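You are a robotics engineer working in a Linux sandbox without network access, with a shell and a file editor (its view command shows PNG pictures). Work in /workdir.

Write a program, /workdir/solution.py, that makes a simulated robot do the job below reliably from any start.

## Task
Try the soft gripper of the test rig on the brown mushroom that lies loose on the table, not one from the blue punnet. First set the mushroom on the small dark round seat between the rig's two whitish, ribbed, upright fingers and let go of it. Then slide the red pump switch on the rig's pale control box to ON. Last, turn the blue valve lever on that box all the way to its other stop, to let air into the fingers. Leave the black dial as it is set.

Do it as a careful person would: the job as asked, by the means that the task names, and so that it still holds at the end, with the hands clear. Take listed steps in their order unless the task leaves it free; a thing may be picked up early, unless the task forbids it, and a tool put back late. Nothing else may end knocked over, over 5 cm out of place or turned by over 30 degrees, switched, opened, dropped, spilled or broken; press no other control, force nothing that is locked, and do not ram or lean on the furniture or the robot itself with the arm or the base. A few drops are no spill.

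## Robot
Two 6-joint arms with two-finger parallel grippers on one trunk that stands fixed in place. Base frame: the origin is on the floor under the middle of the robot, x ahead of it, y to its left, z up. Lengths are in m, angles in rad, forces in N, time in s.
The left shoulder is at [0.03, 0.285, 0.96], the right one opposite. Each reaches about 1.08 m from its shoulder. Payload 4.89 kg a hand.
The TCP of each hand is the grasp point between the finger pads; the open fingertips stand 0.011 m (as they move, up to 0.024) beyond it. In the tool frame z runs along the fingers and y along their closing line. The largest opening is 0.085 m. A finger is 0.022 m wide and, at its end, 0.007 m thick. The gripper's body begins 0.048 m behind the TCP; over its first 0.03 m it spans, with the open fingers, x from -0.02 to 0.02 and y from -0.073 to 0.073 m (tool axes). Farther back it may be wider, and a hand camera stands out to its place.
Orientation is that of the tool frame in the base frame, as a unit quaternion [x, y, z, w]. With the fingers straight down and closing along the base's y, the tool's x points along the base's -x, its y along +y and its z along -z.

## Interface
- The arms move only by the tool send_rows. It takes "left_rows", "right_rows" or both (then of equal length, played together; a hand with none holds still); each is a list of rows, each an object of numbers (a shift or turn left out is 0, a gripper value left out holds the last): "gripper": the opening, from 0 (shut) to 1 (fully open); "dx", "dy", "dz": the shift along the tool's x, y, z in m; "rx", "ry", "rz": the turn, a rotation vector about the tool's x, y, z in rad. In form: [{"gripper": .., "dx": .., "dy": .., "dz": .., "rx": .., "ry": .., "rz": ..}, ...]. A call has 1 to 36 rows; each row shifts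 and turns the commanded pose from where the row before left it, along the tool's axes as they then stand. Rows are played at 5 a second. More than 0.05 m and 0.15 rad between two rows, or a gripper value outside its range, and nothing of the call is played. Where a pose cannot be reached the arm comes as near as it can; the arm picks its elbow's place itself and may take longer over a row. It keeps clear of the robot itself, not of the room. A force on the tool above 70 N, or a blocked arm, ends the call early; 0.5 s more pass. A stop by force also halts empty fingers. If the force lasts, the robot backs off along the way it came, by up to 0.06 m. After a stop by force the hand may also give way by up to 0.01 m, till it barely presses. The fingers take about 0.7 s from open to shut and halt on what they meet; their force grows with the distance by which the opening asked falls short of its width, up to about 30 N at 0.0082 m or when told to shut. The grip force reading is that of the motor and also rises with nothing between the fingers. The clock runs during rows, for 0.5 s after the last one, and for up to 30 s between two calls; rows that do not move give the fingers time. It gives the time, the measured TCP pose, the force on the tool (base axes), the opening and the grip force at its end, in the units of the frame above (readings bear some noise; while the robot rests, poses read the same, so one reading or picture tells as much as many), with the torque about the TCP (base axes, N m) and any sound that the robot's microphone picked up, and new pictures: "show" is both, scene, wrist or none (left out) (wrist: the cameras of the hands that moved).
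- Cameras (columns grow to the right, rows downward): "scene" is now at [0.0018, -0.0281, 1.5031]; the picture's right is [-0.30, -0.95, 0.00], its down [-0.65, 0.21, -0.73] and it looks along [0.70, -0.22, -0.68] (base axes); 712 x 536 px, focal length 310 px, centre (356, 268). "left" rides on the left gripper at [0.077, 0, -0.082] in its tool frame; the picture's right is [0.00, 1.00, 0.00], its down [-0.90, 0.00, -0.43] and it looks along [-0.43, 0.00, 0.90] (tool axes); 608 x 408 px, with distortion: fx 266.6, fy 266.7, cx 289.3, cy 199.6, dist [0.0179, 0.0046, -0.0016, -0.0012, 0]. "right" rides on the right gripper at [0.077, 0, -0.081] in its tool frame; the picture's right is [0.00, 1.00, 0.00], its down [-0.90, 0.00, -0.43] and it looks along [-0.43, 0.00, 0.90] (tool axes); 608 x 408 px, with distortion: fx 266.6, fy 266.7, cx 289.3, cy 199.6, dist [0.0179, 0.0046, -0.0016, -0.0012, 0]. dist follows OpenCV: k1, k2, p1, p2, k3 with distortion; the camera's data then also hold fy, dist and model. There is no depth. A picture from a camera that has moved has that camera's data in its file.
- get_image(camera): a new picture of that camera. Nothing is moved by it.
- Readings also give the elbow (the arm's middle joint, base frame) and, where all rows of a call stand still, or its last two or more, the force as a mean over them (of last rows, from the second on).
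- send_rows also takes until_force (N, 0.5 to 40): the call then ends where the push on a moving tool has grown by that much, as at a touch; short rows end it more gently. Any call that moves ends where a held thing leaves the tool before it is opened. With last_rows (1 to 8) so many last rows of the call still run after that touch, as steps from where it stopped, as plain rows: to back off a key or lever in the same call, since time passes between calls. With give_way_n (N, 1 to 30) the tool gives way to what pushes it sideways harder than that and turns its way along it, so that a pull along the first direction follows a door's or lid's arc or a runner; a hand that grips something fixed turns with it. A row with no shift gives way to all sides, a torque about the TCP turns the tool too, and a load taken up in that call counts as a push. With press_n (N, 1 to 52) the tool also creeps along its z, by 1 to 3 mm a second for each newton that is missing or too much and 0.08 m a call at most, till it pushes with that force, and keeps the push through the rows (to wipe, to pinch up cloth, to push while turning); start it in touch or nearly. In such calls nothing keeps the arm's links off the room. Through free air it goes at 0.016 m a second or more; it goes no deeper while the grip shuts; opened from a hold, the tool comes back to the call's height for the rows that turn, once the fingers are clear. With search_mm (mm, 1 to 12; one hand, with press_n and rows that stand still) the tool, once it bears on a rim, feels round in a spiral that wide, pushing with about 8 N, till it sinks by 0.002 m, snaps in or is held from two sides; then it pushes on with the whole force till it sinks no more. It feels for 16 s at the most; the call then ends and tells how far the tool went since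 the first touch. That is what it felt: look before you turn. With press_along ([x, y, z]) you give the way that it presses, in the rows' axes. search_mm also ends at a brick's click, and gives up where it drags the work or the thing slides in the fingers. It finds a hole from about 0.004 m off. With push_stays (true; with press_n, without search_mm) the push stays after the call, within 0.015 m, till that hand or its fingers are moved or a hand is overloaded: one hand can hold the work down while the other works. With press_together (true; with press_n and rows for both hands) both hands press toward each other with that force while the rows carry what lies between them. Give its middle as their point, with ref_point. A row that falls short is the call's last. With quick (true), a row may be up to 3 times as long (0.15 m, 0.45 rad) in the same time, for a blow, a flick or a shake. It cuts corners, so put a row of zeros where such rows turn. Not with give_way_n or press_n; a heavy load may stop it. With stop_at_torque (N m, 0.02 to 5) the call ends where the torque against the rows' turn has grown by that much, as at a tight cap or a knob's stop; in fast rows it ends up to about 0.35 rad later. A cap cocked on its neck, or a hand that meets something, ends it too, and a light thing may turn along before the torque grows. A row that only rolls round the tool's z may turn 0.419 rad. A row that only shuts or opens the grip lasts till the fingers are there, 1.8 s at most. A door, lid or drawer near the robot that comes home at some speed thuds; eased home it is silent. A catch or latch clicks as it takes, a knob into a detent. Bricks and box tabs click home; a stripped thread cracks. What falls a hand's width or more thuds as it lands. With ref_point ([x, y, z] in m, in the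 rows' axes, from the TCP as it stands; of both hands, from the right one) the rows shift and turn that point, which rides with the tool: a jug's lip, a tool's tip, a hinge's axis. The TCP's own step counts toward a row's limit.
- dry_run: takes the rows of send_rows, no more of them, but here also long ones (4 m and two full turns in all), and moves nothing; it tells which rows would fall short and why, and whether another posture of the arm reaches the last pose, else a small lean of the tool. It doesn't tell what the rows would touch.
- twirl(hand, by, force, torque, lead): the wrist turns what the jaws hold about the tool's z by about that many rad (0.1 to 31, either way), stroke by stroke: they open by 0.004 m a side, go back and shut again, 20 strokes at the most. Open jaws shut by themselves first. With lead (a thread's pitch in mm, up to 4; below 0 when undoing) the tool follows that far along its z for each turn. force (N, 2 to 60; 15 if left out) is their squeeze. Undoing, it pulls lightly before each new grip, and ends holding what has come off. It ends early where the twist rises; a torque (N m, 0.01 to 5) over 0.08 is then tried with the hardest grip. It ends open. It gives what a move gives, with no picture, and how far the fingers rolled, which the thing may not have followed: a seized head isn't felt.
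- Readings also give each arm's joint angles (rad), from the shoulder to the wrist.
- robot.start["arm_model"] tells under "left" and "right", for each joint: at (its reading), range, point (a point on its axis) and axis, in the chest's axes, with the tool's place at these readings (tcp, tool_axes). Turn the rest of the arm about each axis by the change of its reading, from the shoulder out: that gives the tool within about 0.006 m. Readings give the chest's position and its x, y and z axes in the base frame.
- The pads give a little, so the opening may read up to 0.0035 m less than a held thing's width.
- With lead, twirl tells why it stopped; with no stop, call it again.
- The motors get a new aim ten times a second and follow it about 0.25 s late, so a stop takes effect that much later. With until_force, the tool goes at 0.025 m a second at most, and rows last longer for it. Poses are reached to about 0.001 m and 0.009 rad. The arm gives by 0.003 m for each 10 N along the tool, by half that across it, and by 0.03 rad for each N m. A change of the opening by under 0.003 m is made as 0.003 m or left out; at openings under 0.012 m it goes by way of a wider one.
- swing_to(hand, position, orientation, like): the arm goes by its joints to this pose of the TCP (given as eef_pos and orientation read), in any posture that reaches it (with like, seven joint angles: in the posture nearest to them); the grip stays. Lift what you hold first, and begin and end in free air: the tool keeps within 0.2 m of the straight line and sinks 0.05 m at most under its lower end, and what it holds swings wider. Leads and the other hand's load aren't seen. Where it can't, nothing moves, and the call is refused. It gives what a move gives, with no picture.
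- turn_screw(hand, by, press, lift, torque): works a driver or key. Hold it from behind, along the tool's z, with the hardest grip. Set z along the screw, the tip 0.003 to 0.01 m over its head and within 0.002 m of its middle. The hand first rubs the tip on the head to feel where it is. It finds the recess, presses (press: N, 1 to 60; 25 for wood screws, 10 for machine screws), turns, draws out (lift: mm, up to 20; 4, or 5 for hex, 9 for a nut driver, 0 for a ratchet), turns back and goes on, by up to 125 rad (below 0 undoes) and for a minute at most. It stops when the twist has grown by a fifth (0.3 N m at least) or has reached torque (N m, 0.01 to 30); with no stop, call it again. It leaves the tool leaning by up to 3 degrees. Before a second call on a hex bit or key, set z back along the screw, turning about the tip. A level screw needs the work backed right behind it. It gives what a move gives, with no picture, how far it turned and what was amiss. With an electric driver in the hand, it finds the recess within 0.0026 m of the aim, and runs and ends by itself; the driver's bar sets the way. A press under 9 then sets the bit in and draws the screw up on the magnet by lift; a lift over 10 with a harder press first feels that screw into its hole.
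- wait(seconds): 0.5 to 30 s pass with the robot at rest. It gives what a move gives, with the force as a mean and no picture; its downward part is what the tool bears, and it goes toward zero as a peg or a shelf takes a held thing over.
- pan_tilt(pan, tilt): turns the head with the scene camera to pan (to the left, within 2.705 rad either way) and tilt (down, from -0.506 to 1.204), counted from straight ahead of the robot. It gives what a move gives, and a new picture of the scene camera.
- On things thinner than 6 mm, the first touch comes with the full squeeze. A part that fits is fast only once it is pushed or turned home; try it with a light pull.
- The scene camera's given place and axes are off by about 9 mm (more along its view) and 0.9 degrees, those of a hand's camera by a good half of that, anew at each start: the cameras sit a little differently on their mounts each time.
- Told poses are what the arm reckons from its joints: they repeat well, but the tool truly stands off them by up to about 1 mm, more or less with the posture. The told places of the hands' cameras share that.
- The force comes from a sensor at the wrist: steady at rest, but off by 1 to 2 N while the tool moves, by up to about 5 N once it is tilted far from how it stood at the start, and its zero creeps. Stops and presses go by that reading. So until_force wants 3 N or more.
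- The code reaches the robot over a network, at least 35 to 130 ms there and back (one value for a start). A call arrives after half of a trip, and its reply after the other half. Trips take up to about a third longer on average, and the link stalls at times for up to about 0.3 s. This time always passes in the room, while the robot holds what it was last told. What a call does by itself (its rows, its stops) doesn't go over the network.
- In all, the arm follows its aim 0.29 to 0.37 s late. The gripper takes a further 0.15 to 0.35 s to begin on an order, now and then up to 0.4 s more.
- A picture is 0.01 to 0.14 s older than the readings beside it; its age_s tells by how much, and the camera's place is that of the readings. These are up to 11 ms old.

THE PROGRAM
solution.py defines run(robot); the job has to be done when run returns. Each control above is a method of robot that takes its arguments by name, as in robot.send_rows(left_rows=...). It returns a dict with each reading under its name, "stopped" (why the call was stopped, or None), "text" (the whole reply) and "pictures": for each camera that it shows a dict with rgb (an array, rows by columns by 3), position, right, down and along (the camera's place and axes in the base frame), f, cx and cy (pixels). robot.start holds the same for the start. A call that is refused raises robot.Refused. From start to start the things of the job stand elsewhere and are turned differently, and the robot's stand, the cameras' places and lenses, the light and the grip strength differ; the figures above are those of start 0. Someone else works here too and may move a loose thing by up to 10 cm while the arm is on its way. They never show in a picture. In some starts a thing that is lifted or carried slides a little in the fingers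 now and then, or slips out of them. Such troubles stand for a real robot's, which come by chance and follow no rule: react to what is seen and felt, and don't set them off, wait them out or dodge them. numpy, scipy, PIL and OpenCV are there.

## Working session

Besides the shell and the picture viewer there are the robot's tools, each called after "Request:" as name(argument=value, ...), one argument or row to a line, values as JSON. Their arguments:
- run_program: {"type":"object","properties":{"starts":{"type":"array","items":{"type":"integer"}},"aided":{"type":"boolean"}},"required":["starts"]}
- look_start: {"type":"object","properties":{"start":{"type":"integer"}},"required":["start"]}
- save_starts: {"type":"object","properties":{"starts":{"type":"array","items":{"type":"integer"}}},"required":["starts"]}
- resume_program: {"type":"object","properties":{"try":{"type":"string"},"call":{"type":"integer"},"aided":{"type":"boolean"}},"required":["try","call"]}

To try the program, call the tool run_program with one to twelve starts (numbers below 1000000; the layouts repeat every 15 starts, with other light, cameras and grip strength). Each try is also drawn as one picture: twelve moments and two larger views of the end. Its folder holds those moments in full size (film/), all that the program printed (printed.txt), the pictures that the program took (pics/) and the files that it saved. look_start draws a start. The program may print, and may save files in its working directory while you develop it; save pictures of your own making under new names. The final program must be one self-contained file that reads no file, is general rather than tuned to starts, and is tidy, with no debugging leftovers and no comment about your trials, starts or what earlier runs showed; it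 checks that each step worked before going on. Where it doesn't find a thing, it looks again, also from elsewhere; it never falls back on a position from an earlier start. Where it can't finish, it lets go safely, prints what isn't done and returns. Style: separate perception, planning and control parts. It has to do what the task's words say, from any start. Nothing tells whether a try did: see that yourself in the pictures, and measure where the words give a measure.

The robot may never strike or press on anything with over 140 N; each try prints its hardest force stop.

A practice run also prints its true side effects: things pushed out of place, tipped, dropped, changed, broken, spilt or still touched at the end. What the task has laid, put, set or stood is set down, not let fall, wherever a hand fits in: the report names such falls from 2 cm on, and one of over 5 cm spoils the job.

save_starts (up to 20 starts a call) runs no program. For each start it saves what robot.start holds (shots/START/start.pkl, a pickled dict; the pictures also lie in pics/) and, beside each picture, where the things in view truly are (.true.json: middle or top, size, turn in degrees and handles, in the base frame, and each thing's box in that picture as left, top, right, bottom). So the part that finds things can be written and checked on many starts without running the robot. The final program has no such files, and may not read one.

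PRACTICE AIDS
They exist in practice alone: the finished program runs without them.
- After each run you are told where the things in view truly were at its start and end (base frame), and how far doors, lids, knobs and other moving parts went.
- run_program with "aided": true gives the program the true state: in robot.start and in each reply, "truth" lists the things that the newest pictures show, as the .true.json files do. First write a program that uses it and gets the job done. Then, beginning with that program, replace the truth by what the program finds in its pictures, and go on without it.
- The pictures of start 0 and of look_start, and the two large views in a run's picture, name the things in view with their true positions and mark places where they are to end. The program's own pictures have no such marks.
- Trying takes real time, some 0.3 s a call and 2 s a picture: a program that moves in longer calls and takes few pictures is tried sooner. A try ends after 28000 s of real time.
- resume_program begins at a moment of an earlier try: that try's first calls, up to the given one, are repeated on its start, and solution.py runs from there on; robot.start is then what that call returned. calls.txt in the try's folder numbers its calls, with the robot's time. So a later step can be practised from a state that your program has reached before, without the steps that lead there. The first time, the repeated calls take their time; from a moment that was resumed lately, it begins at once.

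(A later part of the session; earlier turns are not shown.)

View /workdir/pics/m0.png

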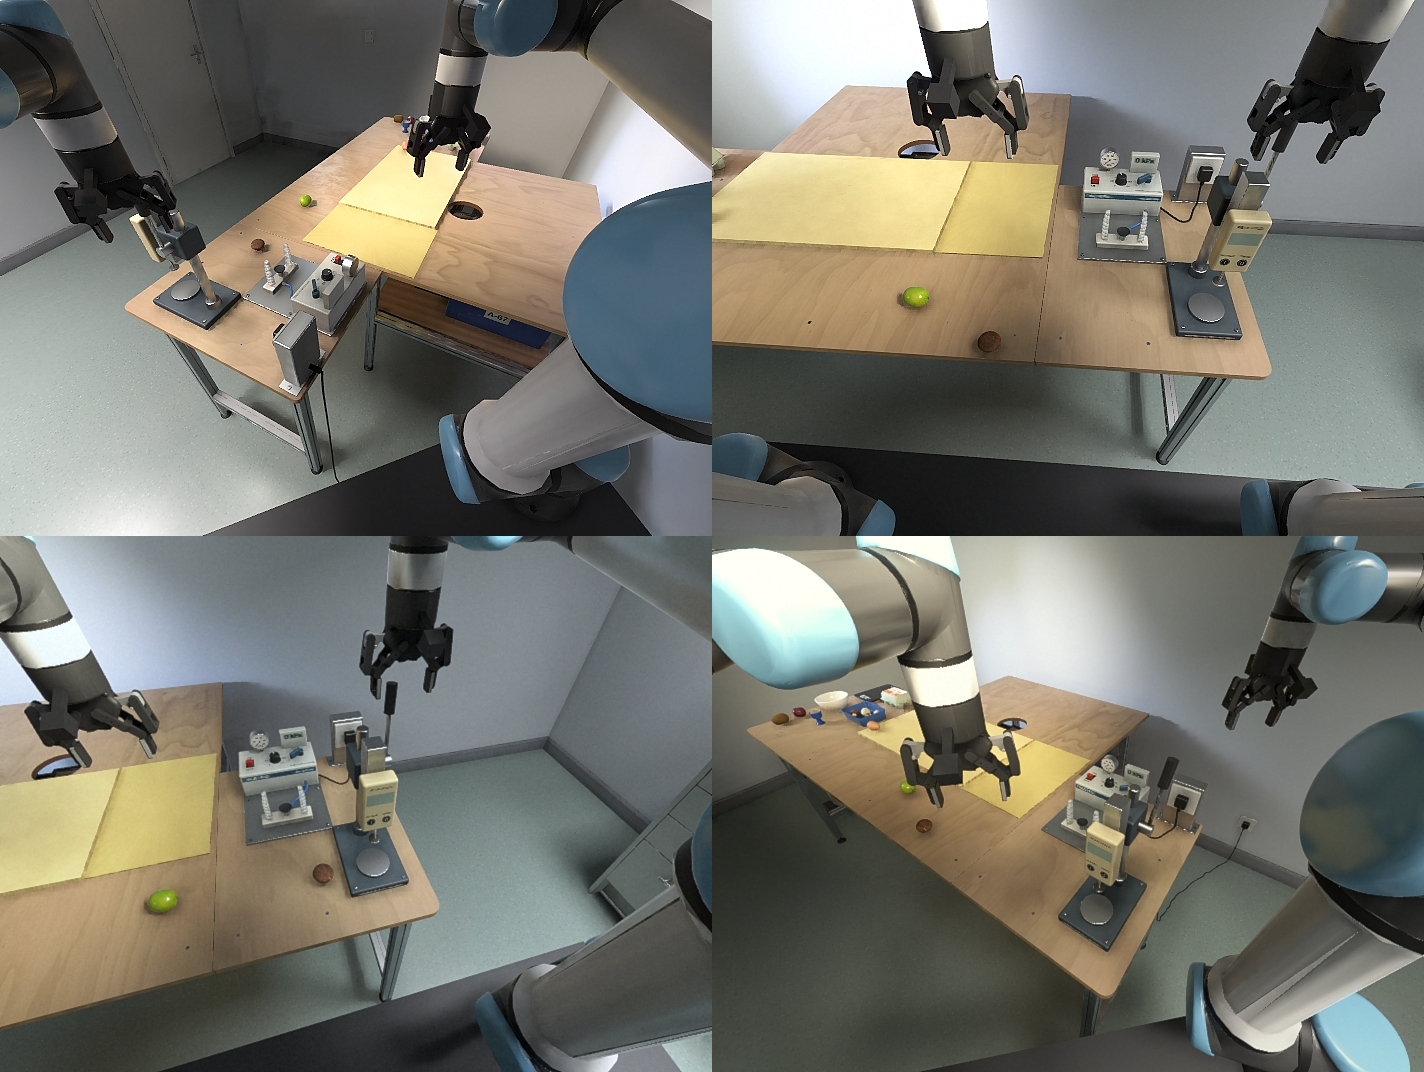

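View /workdir/pics/m1.png

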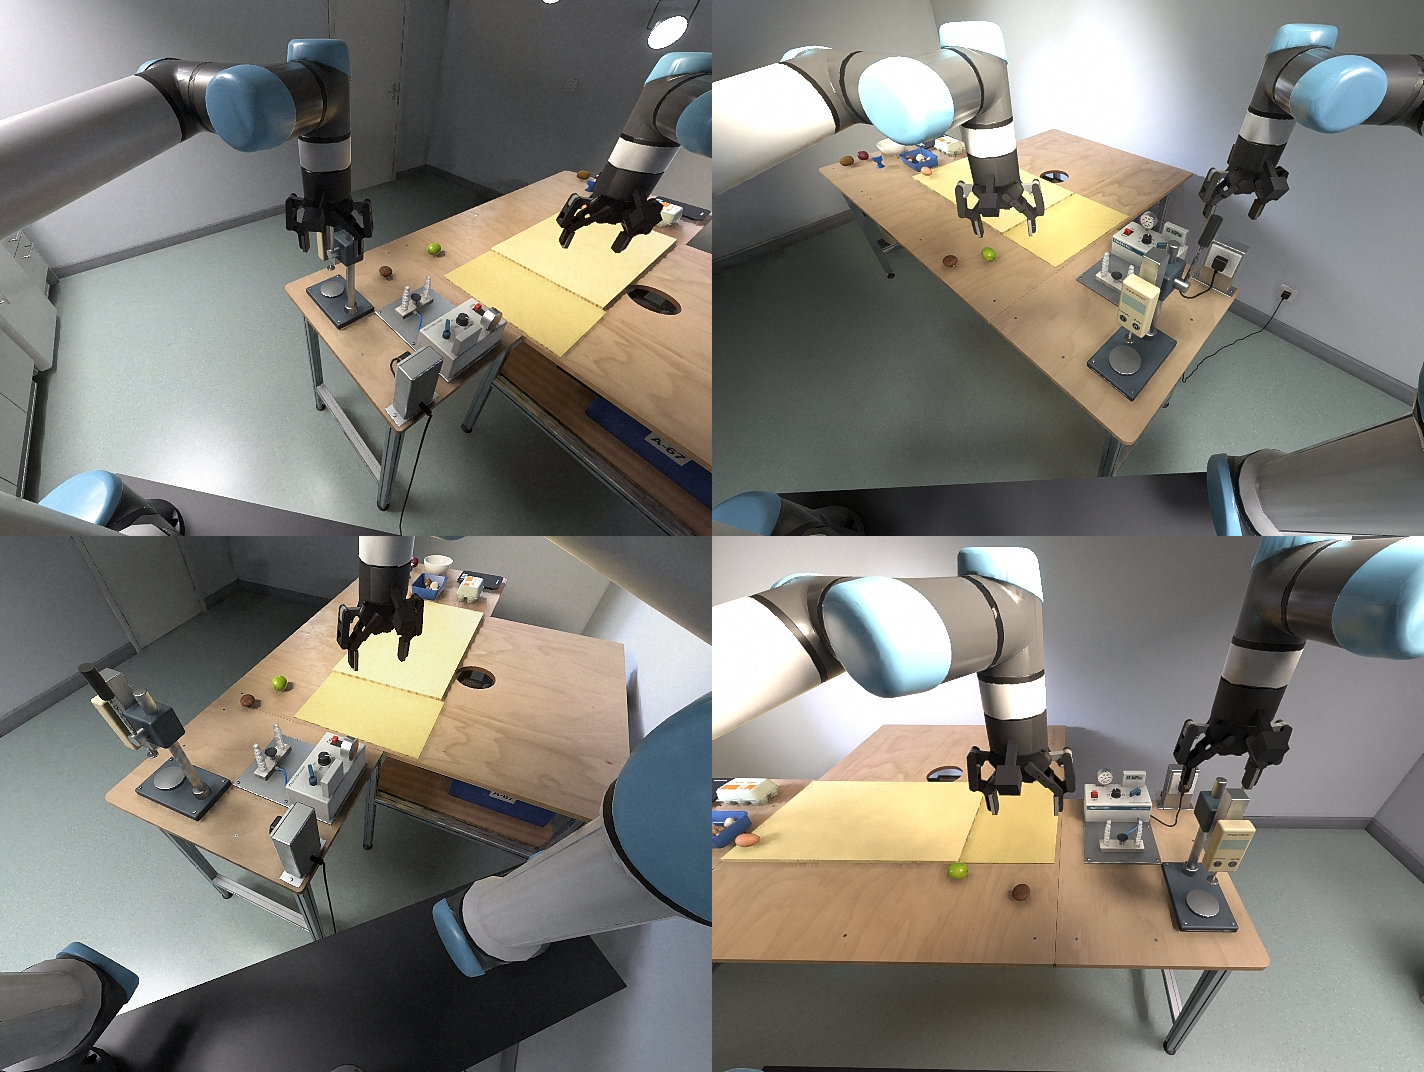

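View /workdir/pics/m2.png

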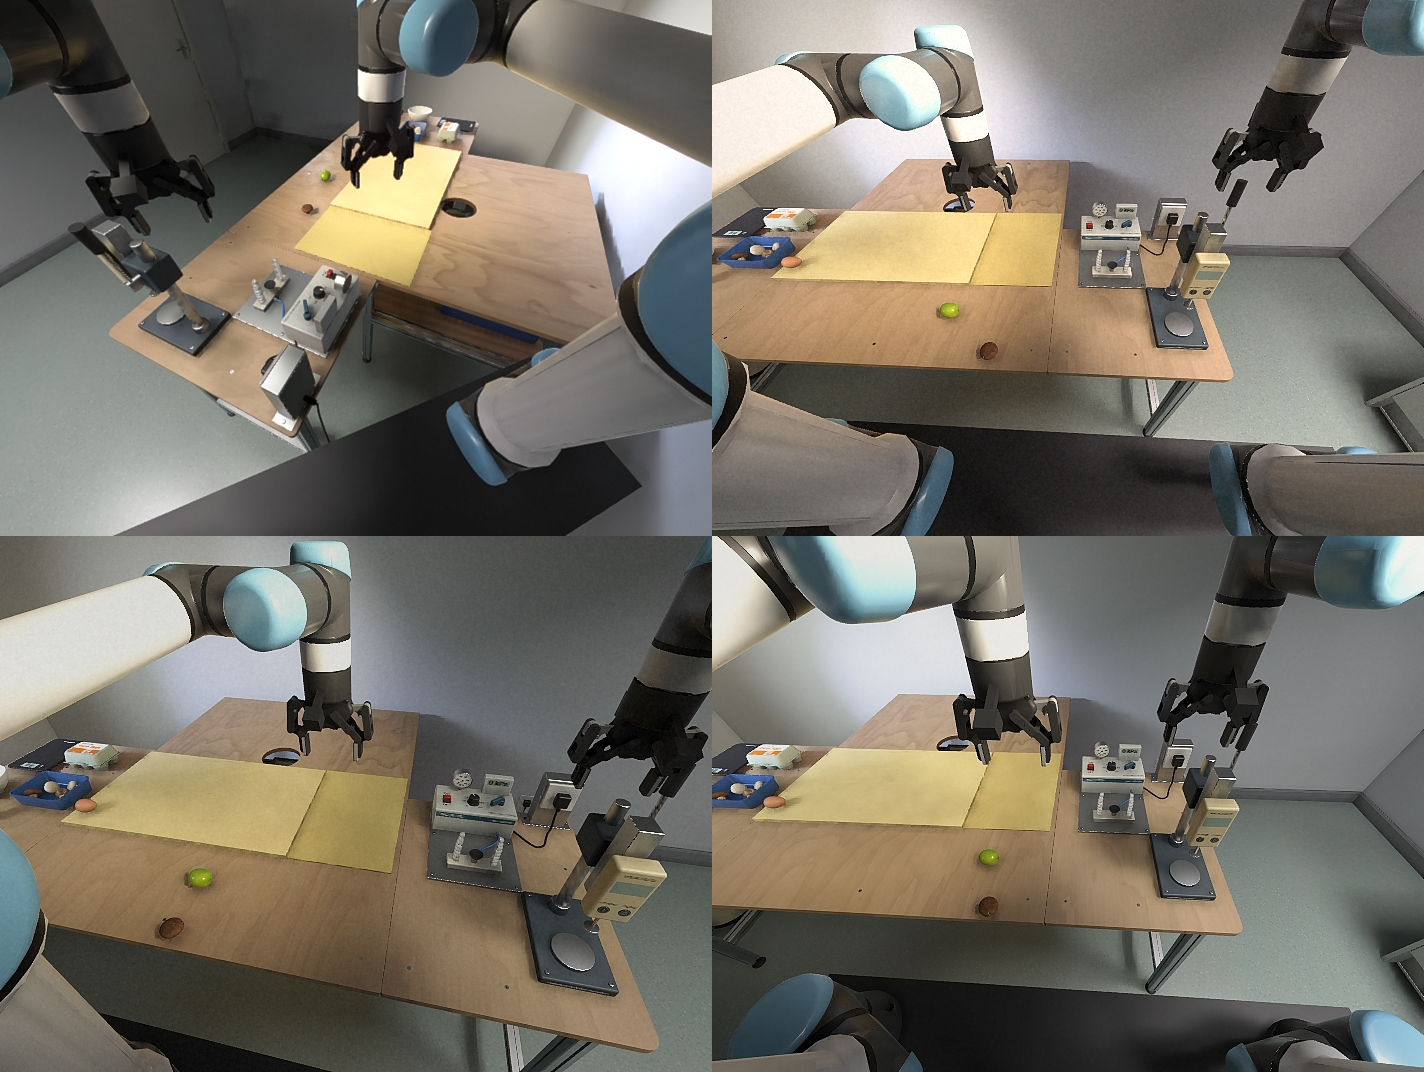

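View /workdir/pics/m3.png

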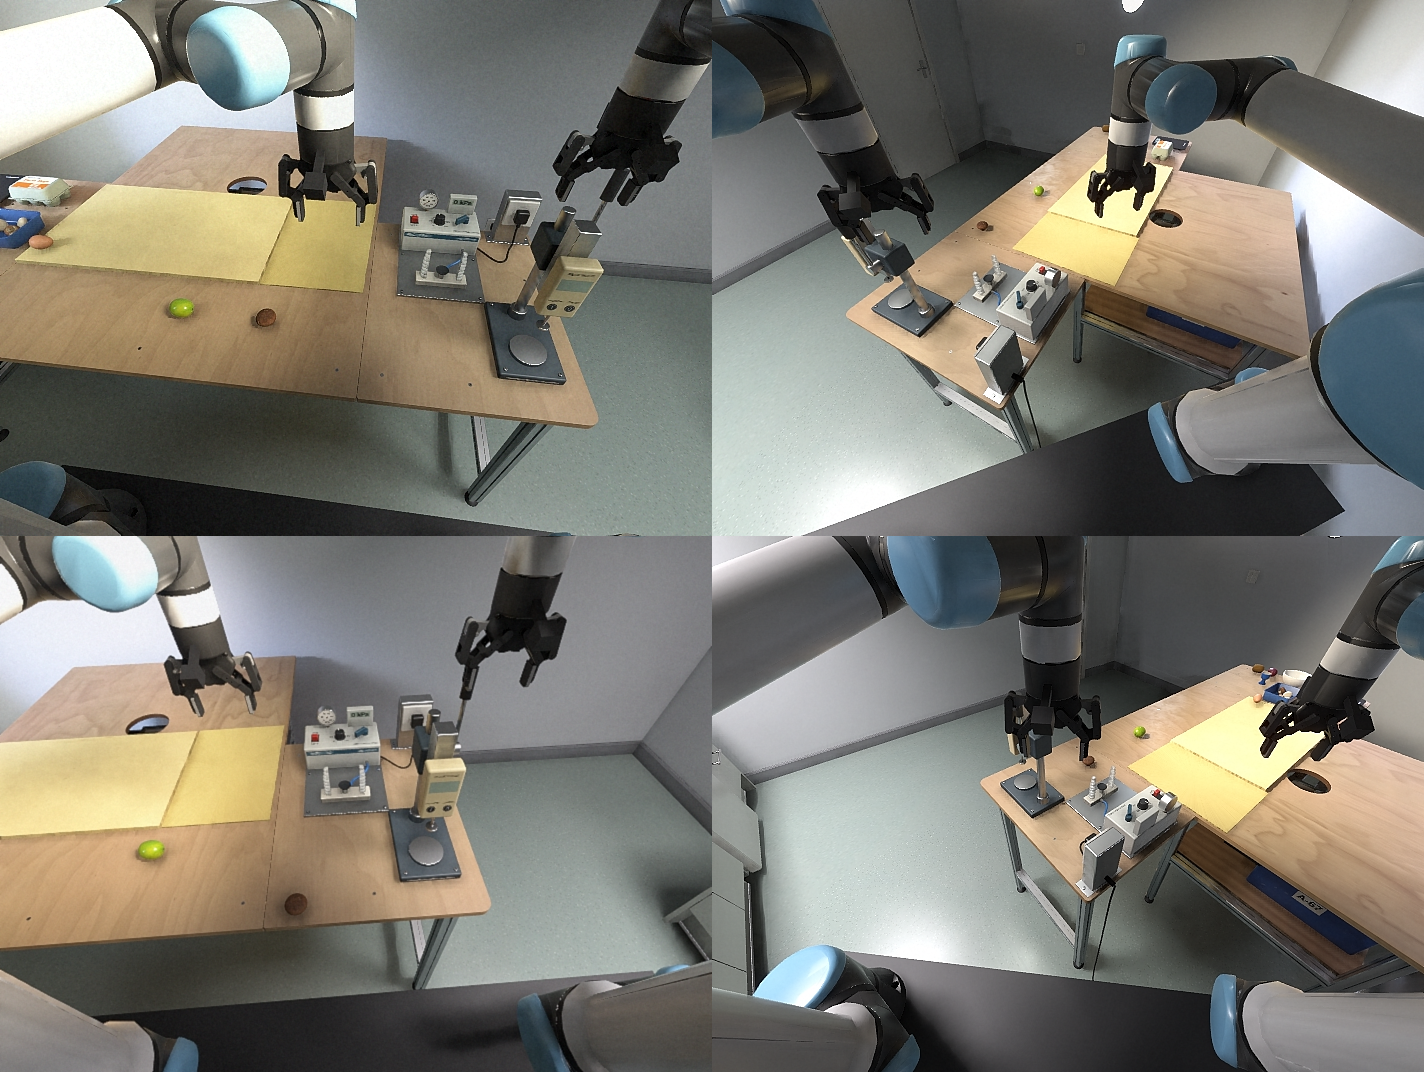

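```bash
mkdir -p /workdir/dev; cd /workdir; cat > dev/base.py <<'EOF'
import numpy as np, cv2, pickle
from scipy.spatial.transform import Rotation as Rot

def down(yaw, tilt=0.0):
    """camera looks along heading yaw; tilt>0 leans fingers toward heading"""
    R0=np.array([[-1,0,0],[0,1,0],[0,0,-1.]])
    return Rot.from_euler('z',yaw).as_matrix()@Rot.from_euler('y',-tilt).as_matrix()@R0

class Bot:
    def __init__(s,robot):
        s.r=robot; s.last=robot.start; s.T={}
        s.note(robot.start)
    def note(s,rep):
        if 'left_eef_pos' in rep: s.last=rep
        for t in rep.get('truth',[]) or []:
            s.T[t['name']]=t
        return rep
    def pose(s,h):
        return np.array(s.last[h+'_eef_pos']),Rot.from_quat(s.last[h+'_orientation']).as_matrix()
    def rows(s,h,p,R,step=0.04,turn=0.13,grip=None):
        p0,R0=s.pose(h)
        if R is None: R=R0
        rv=Rot.from_matrix(R0.T@R).as_rotvec()
        n=int(max(1,np.ceil(np.linalg.norm(p-p0)/step),np.ceil(np.linalg.norm(rv)/turn)))
        out=[]
        for i in range(n):
            Ri=R0@Rot.from_rotvec(rv*i/n).as_matrix()
            d=Ri.T@(p-p0)/n
            row=dict(zip(['dx','dy','dz','rx','ry','rz'],map(float,np.r_[d,rv/n])))
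            if grip is not None: row['gripper']=grip
            out.append(row)
        return out
    def go(s,h,p,R=None,step=0.04,grip=None,**kw):
        p=np.array(p,float)
        rows=s.rows(h,p,R,step,grip=grip)
        while rows:
            k=dict(kw)
            if len(rows)>36: k.pop('show',None)
            rep=s.note(s.r.send_rows(**{h+'_rows':rows[:36]},**k)); rows=rows[36:]
            if rep['stopped']: print('STOP',rep['stopped']); break
        print(h,'go',p.round(4),'err',(s.pose(h)[0]-p).round(4),'F',rep[h+'_contact_force'],'q',rep[h+'_joint angles'],'t',rep['time'])
        return rep
    def grip(s,h,g,n=1,**kw):
        rep=s.note(s.r.send_rows(**{h+'_rows':[{'gripper':g}]*n},**kw))
        print('grip',g,rep[h+'_gripper_width'],rep[h+'_grip_force'],rep[h+'_contact_force'],rep['stopped'])
        return rep
    def pic(s,c):
        return s.note(s.r.get_image(camera=c))
EOF
cat > dev/e1.py <<'EOF'
def run(robot):
    print(type(robot.start['truth']), str(robot.start['truth'])[:300])
    b=Bot(robot)
    for h in ('left','right'):
        p,R=b.pose(h); b.go(h,[p[0],p[1],1.36])
    b.go('right',[0.35,-0.65,1.36])
    seat=np.array(b.T['seat between the soft fingers']['top'])
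    m=np.array(b.T['brown mushroom']['centre'])
    h='left'
    rep=b.go(h,seat+[0.06,0.0,0.35],down(0))
    print(rep['text']); print(rep.keys())
    rep=b.pic(h); print(rep['text']); print(rep.keys())
    b.note(robot.wait(seconds=0.5)); print(b.pose(h)[0])
    for d,yaw,tilt in [([0.06,0,0.22],0,0),([0.0,0,0.12],0,0),([0.12,0,0.14],0,0),([0.14,0.078,0.11],0,0),([0.14,-0.07,0.11],0,0),([0.2,0.0,0.2],0,0),([0.12,0.1,0.2],-1.57,0),([0.17,0.12,0.14],-1.57,0.3),([0.0,0.12,0.1],-1.57,0.4),([0.0,0.12,0.2],0,0),([-0.08,0.02,0.08],0,0.5),([-0.08,0.05,0.25],0,0)]:
        b.go(h,seat+d,down(yaw,tilt)); robot.wait(seconds=0.5); b.pic(h)
    for d,yaw,tilt in [([0,0,0.25],0,0),([0,0,0.1],0,0),([0,0,0.05],0,0),([0,0,0.1],-1.57,0),([0,0.05,0.05],-1.57,0.6),([0,0,0.2],-1.57,0)]:
        b.go(h,m+d,down(yaw,tilt)); robot.wait(seconds=0.5); b.pic(h)
    for p,yaw,tilt in [([0.55,0.05,1.1],-1.57,1.0),([0.55,0.05,1.3],-1.57,0.6),([0.8,0.0,1.25],-2.3,0.7),([0.55,-0.2,1.4],-1.57,0)]:
        b.go(h,p,down(yaw,tilt)); robot.wait(seconds=0.5); b.pic(h)
    b.pic('scene')
EOF
cat dev/base.py dev/e1.py > solution.py
```

```text
(no output)
```

Request:
run_program(
  starts=[1],
  aided=true,
)

```text
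start 1: the program ran to its end; ended at 81 s after 73 calls; force stops 0; side effects: none; picture: runs/002_start1/film.png
truly, at the start (base frame, m): brown mushroom middle [0.377, 0.186, 0.819], turned 75.0 degrees; seat between the soft fingers top [0.705, -0.1, 0.853], turned -90.0 degrees; air pump switch middle [0.867, -0.022, 0.897], slid to 0.0 (shut 0.0, open 0.016); air valve middle [0.875, -0.16, 0.901], turned to -50.0 degrees (shut -50.0, open 50.0); tester lever middle [0.602, -0.33, 1.122], turned to -0.0 degrees (shut 0.0, open 90.0); force gauge middle [0.511, -0.28, 1.042], slid to -0.0 (shut 0.0, open 0.065); gauge zero key middle [0.478, -0.296, 0.995], slid to -0.0 (shut 0.0, open 0.002); gauge power key middle [0.478, -0.264, 0.995], slid to -0.0 (shut 0.0, open 0.002); right soft finger tip middle [0.705, -0.146, 0.908], turned to -0.0 degrees (shut 0.0, open 40.0); right soft finger upper link middle [0.705, -0.147, 0.885], turned to -0.1 degrees (shut 0.0, open 40.0); right soft finger lower link middle [0.705, -0.147, 0.862], turned to -0.1 degrees (shut 0.0, open 40.0); left soft finger tip middle [0.705, -0.054, 0.908], turned to -0.0 degrees (shut 0.0, open 40.0)
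truly, at the end (base frame, m): brown mushroom middle [0.377, 0.186, 0.819], turned 75.0 degrees; seat between the soft fingers top [0.705, -0.1, 0.853], turned -90.0 degrees; air pump switch middle [0.867, -0.022, 0.897], slid to 0.0 (shut 0.0, open 0.016); air valve middle [0.875, -0.16, 0.901], turned to -50.0 degrees (shut -50.0, open 50.0); tester lever middle [0.602, -0.33, 1.122], turned to -0.0 degrees (shut 0.0, open 90.0); left soft finger tip middle [0.705, -0.054, 0.908], turned to -0.0 degrees (shut 0.0, open 40.0); force gauge middle [0.511, -0.28, 1.042], slid to -0.0 (shut 0.0, open 0.065); right soft finger tip middle [0.705, -0.146, 0.908], turned to -0.0 degrees (shut 0.0, open 40.0); left soft finger upper link middle [0.705, -0.053, 0.885], turned to -0.1 degrees (shut 0.0, open 40.0); right soft finger upper link middle [0.705, -0.147, 0.885], turned to -0.1 degrees (shut 0.0, open 40.0); left soft finger lower link middle [0.705, -0.053, 0.862], turned to -0.1 degrees (shut 0.0, open 40.0); gauge power key middle [0.478, -0.264, 0.995], slid to -0.0 (shut 0.0, open 0.002); pressure regulator middle [0.873, -0.095, 0.898], turned to 120.0 degrees (shut 0.0, open 270.0); right soft finger lower link middle [0.705, -0.147, 0.862], turned to -0.1 degrees (shut 0.0, open 40.0); left soft finger root middle [0.705, -0.053, 0.839], turned to -0.2 degrees (shut 0.0, open 40.0)
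truly, parts that move: air pump switch slides from 0 (shut) to 16 (open) mm: 0 at the start, 0 to 0 on the way, 0 at the end; air valve turns from -50 (shut) to 50 (open) degrees: -50 at the start, -50 to -50 on the way, -50 at the end; tester lever turns from 0 (shut) to 90 (open) degrees: -0 at the start, -0 to -0 on the way, -0 at the end; force gauge slides from 0 (shut) to 65 (open) mm: -0 at the start, -0 to -0 on the way, -0 at the end; gauge zero key slides from 0 (shut) to 2 (open) mm: -0 at the start, -0 to -0 on the way, -0 at the end; gauge power key slides from 0 (shut) to 2 (open) mm: -0 at the start, -0 to -0 on the way, -0 at the end; right soft finger tip turns from 0 (shut) to 40 (open) degrees: -0 at the start, -0 to -0 on the way, -0 at the end; right soft finger upper link turns from 0 (shut) to 40 (open) degrees: -0.1 at the start, -0.1 to -0.1 on the way, -0.1 at the end
, 0.4] q [0.424, 1.211, 0.0, 0.086, 1.309, 1.569, 0.424] t 20.1
left go [ 0.845 -0.17   0.963] err [-0.0401  0.1042  0.0102] F [-0.5, 0.6, 0.5] q [0.426, 1.227, 0.0, 0.058, 1.297, 1.569, 0.426] t 22.4
left go [ 0.905 -0.1    1.053] err [-0.0991  0.0346 -0.0784] F [-0.2, -0.5, -0.1] q [0.426, 1.241, 0.0, 0.024, 1.281, 1.569, 0.426] t 24.7
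left go [0.825 0.    1.053] err [-0.0142 -0.0418 -0.0517] F [-0.4, -0.2, -0.1] q [0.396, 1.21, 0.0, 0.021, 1.246, 1.56, -0.154] t 27.9
left go [0.875 0.02  0.993] err [-0.0004 -0.0002  0.0005] F [-0.8, -0.2, 0.2] q [0.232, 1.117, 0.0, 0.272, 1.464, 1.286, -1.326] t 31.8
left go [0.705 0.02  0.953] err [-0.0004  0.0003  0.0001] F [-0.4, 0.0, 0.3] q [0.253, 0.592, 0.0, 1.365, 2.068, 1.185, -1.292] t 34.9
left go [0.705 0.02  1.053] err [ 0.0007  0.0002 -0.0006] F [0.0, -0.2, 0.0] q [0.377, 0.646, 0.0, 0.937, 1.581, 1.571, 0.375] t 39.7
left go [ 0.625 -0.08   0.933] err [-0.0011  0.0002  0.0015] F [-0.6, 0.3, 1.7] q [0.637, 0.583, 0.0, 1.546, 2.539, 1.855, 0.578] t 42.8
left go [ 0.625 -0.05   1.103] err [ 0.0004 -0.0013 -0.0001] F [0.0, 0.4, -0.4] q [0.513, 0.579, 0.0, 0.918, 1.499, 1.576, 0.51] t 45.9
left go [0.377 0.186 1.069] err [-0.0011 -0.0007  0.0001] F [0.3, -0.1, 0.5] q [0.288, -0.281, 0.0, 1.998, 1.716, 1.566, 0.293] t 49.8
left go [0.377 0.186 0.919] err [-0.0004  0.0007  0.0012] F [-0.1, 0.2, 0.4] q [0.288, -0.129, 0.0, 2.292, 2.159, 1.573, 0.283] t 52.7
left go [0.377 0.186 0.869] err [-0.0001 -0.0004 -0.0004] F [0.1, 0.3, 0.3] q [0.293, -0.023, 0.0, 2.368, 2.347, 1.574, 0.297] t 55.2
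left go [0.377 0.186 0.919] err [ 0.0001 -0.0003  0.0005] F [0.8, 0.4, -0.1] q [0.286, -0.129, 0.0, 2.295, 2.169, 1.564, -1.286] t 60.0
left go [0.377 0.236 0.869] err [ 0.0006  0.0003 -0.0004] F [-0.9, -0.2, 0.0] q [-0.279, -0.159, 0.0, 2.569, 2.22, 1.004, -1.909] t 63.0
left go [0.377 0.186 1.019] err [-0.0003  0.0005  0.0008] F [-0.1, 0.3, -0.4] q [0.288, -0.255, 0.0, 2.108, 1.855, 1.569, -1.278] t 66.1
left go [0.55 0.05 1.1 ] err [-0.0004 -0.0007 -0.0002] F [-1.4, -0.3, 0.2] q [0.066, 0.103, 0.0, 1.892, 2.093, 0.576, -1.452] t 69.8
left go [0.55 0.05 1.3 ] err [-0.0002  0.0007  0.0002] F [-1.1, 0.2, -0.9] q [0.194, 0.112, 0.0, 1.19, 1.436, 0.984, -1.333] t 73.1
left go [0.8  0.   1.25] err [-0.108   0.0214  0.0199] F [-1.1, -0.4, -1.2] q [0.18, 0.84, 0.0, 0.089, 0.745, 0.929, -1.864] t 76.8
left go [ 0.55 -0.2   1.4 ] err [ 0.1226  0.1943 -0.1155] F [-0.8, -0.1, -0.9] q [0.243, 0.812, 0.0, 0.089, 0.812, 0.997, -1.71] t 79.3
```

```bash
cd /workdir; head -c 7000 runs/002_start1/printed.txt; ls runs/002_start1 runs/002_start1/pics runs/002_start1/film; head runs/002_start1/calls.txt
```

```text
<class 'list'> [{'name': 'brown mushroom', 'centre': [0.377, 0.186, 0.819], 'size': [0.049, 0.048, 0.038], 'yaw': 75.0, 'tilt': 0, 'foot_top_z': [0.8, 0.838]}, {'name': 'seat between the soft fingers', 'top': [0.705, -0.1, 0.853], 'size': [0.056, 0.056], 'yaw': -90.0}, {'name': 'air pump switch', 'centre': [0.867,
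left go [0.4472 0.1576 1.36  ] err [-0.0003  0.0002 -0.0006] F [-0.6, 0.1, 0.3] q [0.305, 0.049, 0.0, 0.935, 0.986, 1.571, 0.305] t 1.6
right go [ 0.4822 -0.2857  1.36  ] err [-0.0004  0.0001 -0.0005] F [0.2, 0.4, -0.2] q [0.0, -0.014, 0.0, 1.0, 0.988, 1.571, 0.0] t 3.2
right go [ 0.35 -0.65  1.36] err [0.0004 0.0002 0.0009] F [-0.3, -0.1, -0.4] q [-1.042, -0.18, 0.0, 1.14, 0.958, 1.567, -1.044] t 6.0
left go [ 0.765 -0.1    1.203] err [-0.1164  0.0944  0.0566] F [0.1, -0.1, 0.4] q [0.442, 0.838, 0.0, 0.019, 0.864, 1.573, 0.442] t 8.5
time: 8.5
left_eef_pos: [0.6486, -0.0056, 1.2596]
left_orientation: [0.0, 1.0, -0.001, 0.003]
left_contact_force: [0.1, -0.1, 0.4]
left_ft_torque: [0.03, 0.01, -0.01]
left_gripper_width: 0.0851
left_grip_force: 0.0
left_joint angles: [0.442, 0.838, 0.0, 0.019, 0.864, 1.573, 0.442]
left_elbow: [0.343, 0.279, 1.2438]
left hand out of reach, approached as far as the arm can: row 8 (row 8: joint 3 at its end (1 is at the shoulder); short by 0.041 m and 0.0 rad)
right_eef_pos: [0.3503, -0.6504, 1.3606]
right_orientation: [0.0, 1.0, 0.0, 0.0]
right_contact_force: [0.1, -0.2, 0.5]
right_ft_torque: [0.01, 0.03, -0.01]
right_gripper_width: 0.0851
right_grip_force: 0.0
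right_joint angles: [-1.04, -0.18, 0.0, 1.14, 0.962, 1.571, -1.042]
right_elbow: [0.0281, -0.3511, 1.3781]
left joints allow a turn about the tool's z of: [3.491, -2.618]
chest position: [0.0, -0.0001, 0.96]
chest axes: [[1.0, -0.0001, 0.0], [0.0001, 1.0, 0.0], [0.0, 0.0, 1.0]]
head pan, tilt: [0.072, 0.846]
dict_keys(['stopped', 'text', 'time', 'left_eef_pos', 'left_orientation', 'left_contact_force', 'left_ft_torque', 'left_gripper_width', 'left_grip_force', 'left_joint angles', 'left_elbow', 'left hand out of reach, approached as far as the arm can', 'right_eef_pos', 'right_orientation', 'right_contact_force', 'right_ft_torque', 'right_gripper_width', 'right_grip_force', 'right_joint angles', 'right_elbow', "left joints allow a turn about the tool's z of", 'chest position', 'chest axes', 'head pan, tilt', 'truth', 'pictures'])
taken
dict_keys(['stopped', 'text', 'taken', 'truth', 'pictures'])
[ 0.6486 -0.0056  1.2592]
left go [ 0.765 -0.1    1.073] err [-0.0649  0.0523  0.0983] F [0.3, 0.1, 0.0] q [0.463, 0.974, 0.0, 0.021, 1.0, 1.573, 0.463] t 11.3
left go [ 0.705 -0.1    0.973] err [-0.0001 -0.0014  0.0014] F [0.5, 0.0, 0.1] q [0.517, 0.874, 0.0, 0.738, 1.614, 1.566, 0.517] t 14.6
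left go [ 0.825 -0.1    0.993] err [-0.05    0.0009 -0.0077] F [-0.3, -0.2, 0.2] q [0.473, 1.216, 0.0, 0.045, 1.267, 1.566, 0.475] t 17.4
left go [ 0.845 -0.022  0.963] err [-0.04   -0.0422  0.0116] F [0.2, 0.3, 0.4] q [0.424, 1.211, 0.0, 0.086, 1.309, 1.569, 0.424] t 20.1
left go [ 0.845 -0.17   0.963] err [-0.0401  0.1042  0.0102] F [-0.5, 0.6, 0.5] q [0.426, 1.227, 0.0, 0.058, 1.297, 1.569, 0.426] t 22.4
left go [ 0.905 -0.1    1.053] err [-0.0991  0.0346 -0.0784] F [-0.2, -0.5, -0.1] q [0.426, 1.241, 0.0, 0.024, 1.281, 1.569, 0.426] t 24.7
left go [0.825 0.    1.053] err [-0.0142 -0.0418 -0.0517] F [-0.4, -0.2, -0.1] q [0.396, 1.21, 0.0, 0.021, 1.246, 1.56, -0.154] t 27.9
left go [0.875 0.02  0.993] err [-0.0004 -0.0002  0.0005] F [-0.8, -0.2, 0.2] q [0.232, 1.117, 0.0, 0.272, 1.464, 1.286, -1.326] t 31.8
left go [0.705 0.02  0.953] err [-0.0004  0.0003  0.0001] F [-0.4, 0.0, 0.3] q [0.253, 0.592, 0.0, 1.365, 2.068, 1.185, -1.292] t 34.9
left go [0.705 0.02  1.053] err [ 0.0007  0.0002 -0.0006] F [0.0, -0.2, 0.0] q [0.377, 0.646, 0.0, 0.937, 1.581, 1.571, 0.375] t 39.7
left go [ 0.625 -0.08   0.933] err [-0.0011  0.0002  0.0015] F [-0.6, 0.3, 1.7] q [0.637, 0.583, 0.0, 1.546, 2.539, 1.855, 0.578] t 42.8
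left go [ 0.625 -0.05   1.103] err [ 0.0004 -0.0013 -0.0001] F [0.0, 0.4, -0.4] q [0.513, 0.579, 0.0, 0.918, 1.499, 1.576, 0.51] t 45.9
left go [0.377 0.186 1.069] err [-0.0011 -0.0007  0.0001] F [0.3, -0.1, 0.5] q [0.288, -0.281, 0.0, 1.998, 1.716, 1.566, 0.293] t 49.8
left go [0.377 0.186 0.919] err [-0.0004  0.0007  0.0012] F [-0.1, 0.2, 0.4] q [0.288, -0.129, 0.0, 2.292, 2.159, 1.573, 0.283] t 52.7
left go [0.377 0.186 0.869] err [-0.0001 -0.0004 -0.0004] F [0.1, 0.3, 0.3] q [0.293, -0.023, 0.0, 2.368, 2.347, 1.574, 0.297] t 55.2
left go [0.377 0.186 0.919] err [ 0.0001 -0.0003  0.0005] F [0.8, 0.4, -0.1] q [0.286, -0.129, 0.0, 2.295, 2.169, 1.564, -1.286] t 60.0
left go [0.377 0.236 0.869] err [ 0.0006  0.0003 -0.0004] F [-0.9, -0.2, 0.0] q [-0.279, -0.159, 0.0, 2.569, 2.22, 1.004, -1.909] t 63.0
left go [0.377 0.186 1.019] err [-0.0003  0.0005  0.0008] F [-0.1, 0.3, -0.4] q [0.288, -0.255, 0.0, 2.108, 1.855, 1.569, -1.278] t 66.1
left go [0.55 0.05 1.1 ] err [-0.0004 -0.0007 -0.0002] F [-1.4, -0.3, 0.2] q [0.066, 0.103, 0.0, 1.892, 2.093, 0.576, -1.452] t 69.8
left go [0.55 0.05 1.3 ] err [-0.0002  0.0007  0.0002] F [-1.1, 0.2, -0.9] q [0.194, 0.112, 0.0, 1.19, 1.436, 0.984, -1.333] t 73.1
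left go [0.8  0.   1.25] err [-0.108   0.0214  0.0199] F [-1.1, -0.4, -1.2] q [0.18, 0.84, 0.0, 0.089, 0.745, 0.929, -1.864] t 76.8
left go [ 0.55 -0.2   1.4 ] err [ 0.1226  0.1943 -0.1155] F [-0.8, -0.1, -0.9] q [0.243, 0.812, 0.0, 0.089, 0.812, 0.997, -1.71] t 79.3
runs/002_start1:
calls.txt
film
film.png
pics
printed.txt
solution.py

runs/002_start1/film:
00_0s.png
01_6s.png
02_17s.png
03_24s.png
04_29s.png
05_41s.png
06_46s.png
07_56s.png
08_63s.png
09_70s.png
10_81s.png
11_81s.png

runs/002_start1/pics:
000_left.json
000_left.png
000_right.json
000_right.png
000_scene.json
000_scene.png
006_left.json
006_left.png
011_left.json
011_left.png
014_left.json
014_left.png
018_left.json
018_left.png
021_left.json
021_left.png
025_left.json
025_left.png
028_left.json
028_left.png
032_left.json
032_left.png
035_left.json
035_left.png
039_left.json
039_left.png
043_left.json
043_left.png
046_left.json
046_left.png
050_left.json
050_left.png
054_left.json
054_left.png
057_left.json
057_left.png
061_left.json
061_left.png
064_left.json
064_left.png
068_left.json
068_left.png
071_left.json
071_left.png
075_left.json
075_left.png
078_left.json
078_left.png
082_left.json
082_left.png
085_left.json
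085_left.png
086_scene.json
086_scene.png
1 1.6 s send_rows
2 3.2 s send_rows
3 6.0 s send_rows
4 8.5 s send_rows
5 8.7 s get_image
6 9.8 s wait
7 11.3 s send_rows
8 12.5 s wait
9 12.6 s get_image
10 14.6 s send_rows
```

View /workdir/runs/002_start1/film.png

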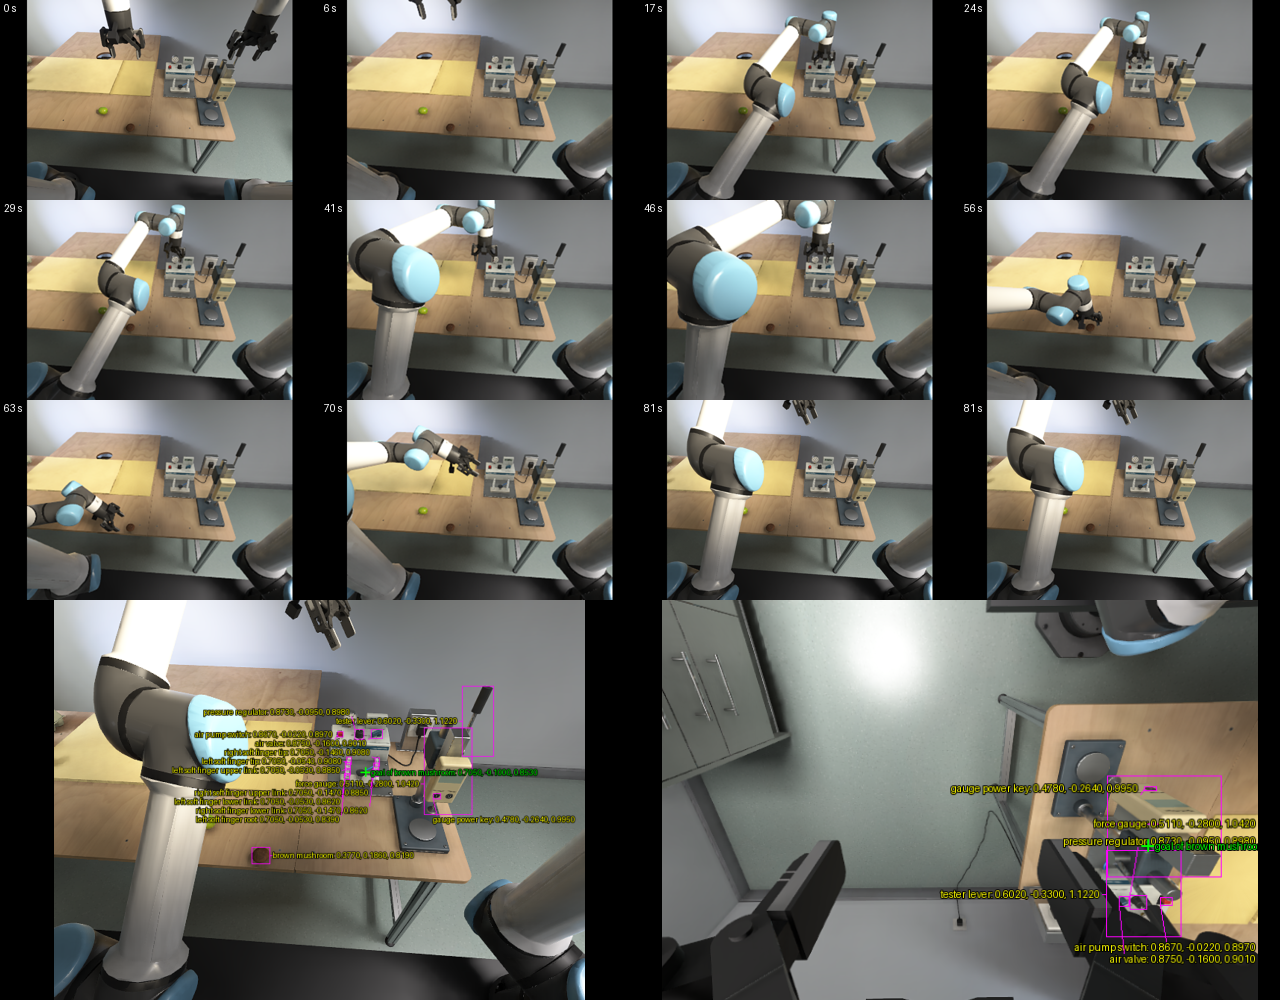

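```bash
cd /workdir; cat > dev/mont.py <<'EOF'
import sys,cv2,numpy as np
out=sys.argv[1]; cols=int(sys.argv[2]); fs=sys.argv[3:]
ims=[]
for f in fs:
    im=cv2.imread(f)
    if 'scene' not in f and 'film' not in f: im=cv2.rotate(im,cv2.ROTATE_180)
    im=im.copy()
    cv2.putText(im,f.replace('runs/','').replace('pics/','')[-30:],(3,14),0,0.5,(0,255,255),1)
    ims.append(im)
H=max(i.shape[0] for i in ims);W=max(i.shape[1] for i in ims)
rows=-(-len(ims)//cols)
M=np.zeros((rows*H,cols*W,3),np.uint8)
for k,i in enumerate(ims): M[k//cols*H:k//cols*H+i.shape[0],k%cols*W:k%cols*W+i.shape[1]]=i
cv2.imwrite(out,M)
EOF
P=runs/002_start1/pics; python3 dev/mont.py pics/a.png 3 $P/{011,014,018,021,032,035,039,043,046}_left.png;  python3 dev/mont.py pics/b.png 3 $P/{050,054,057,061,064,068,075,078,082}_left.png
```

```text
(no output)
```

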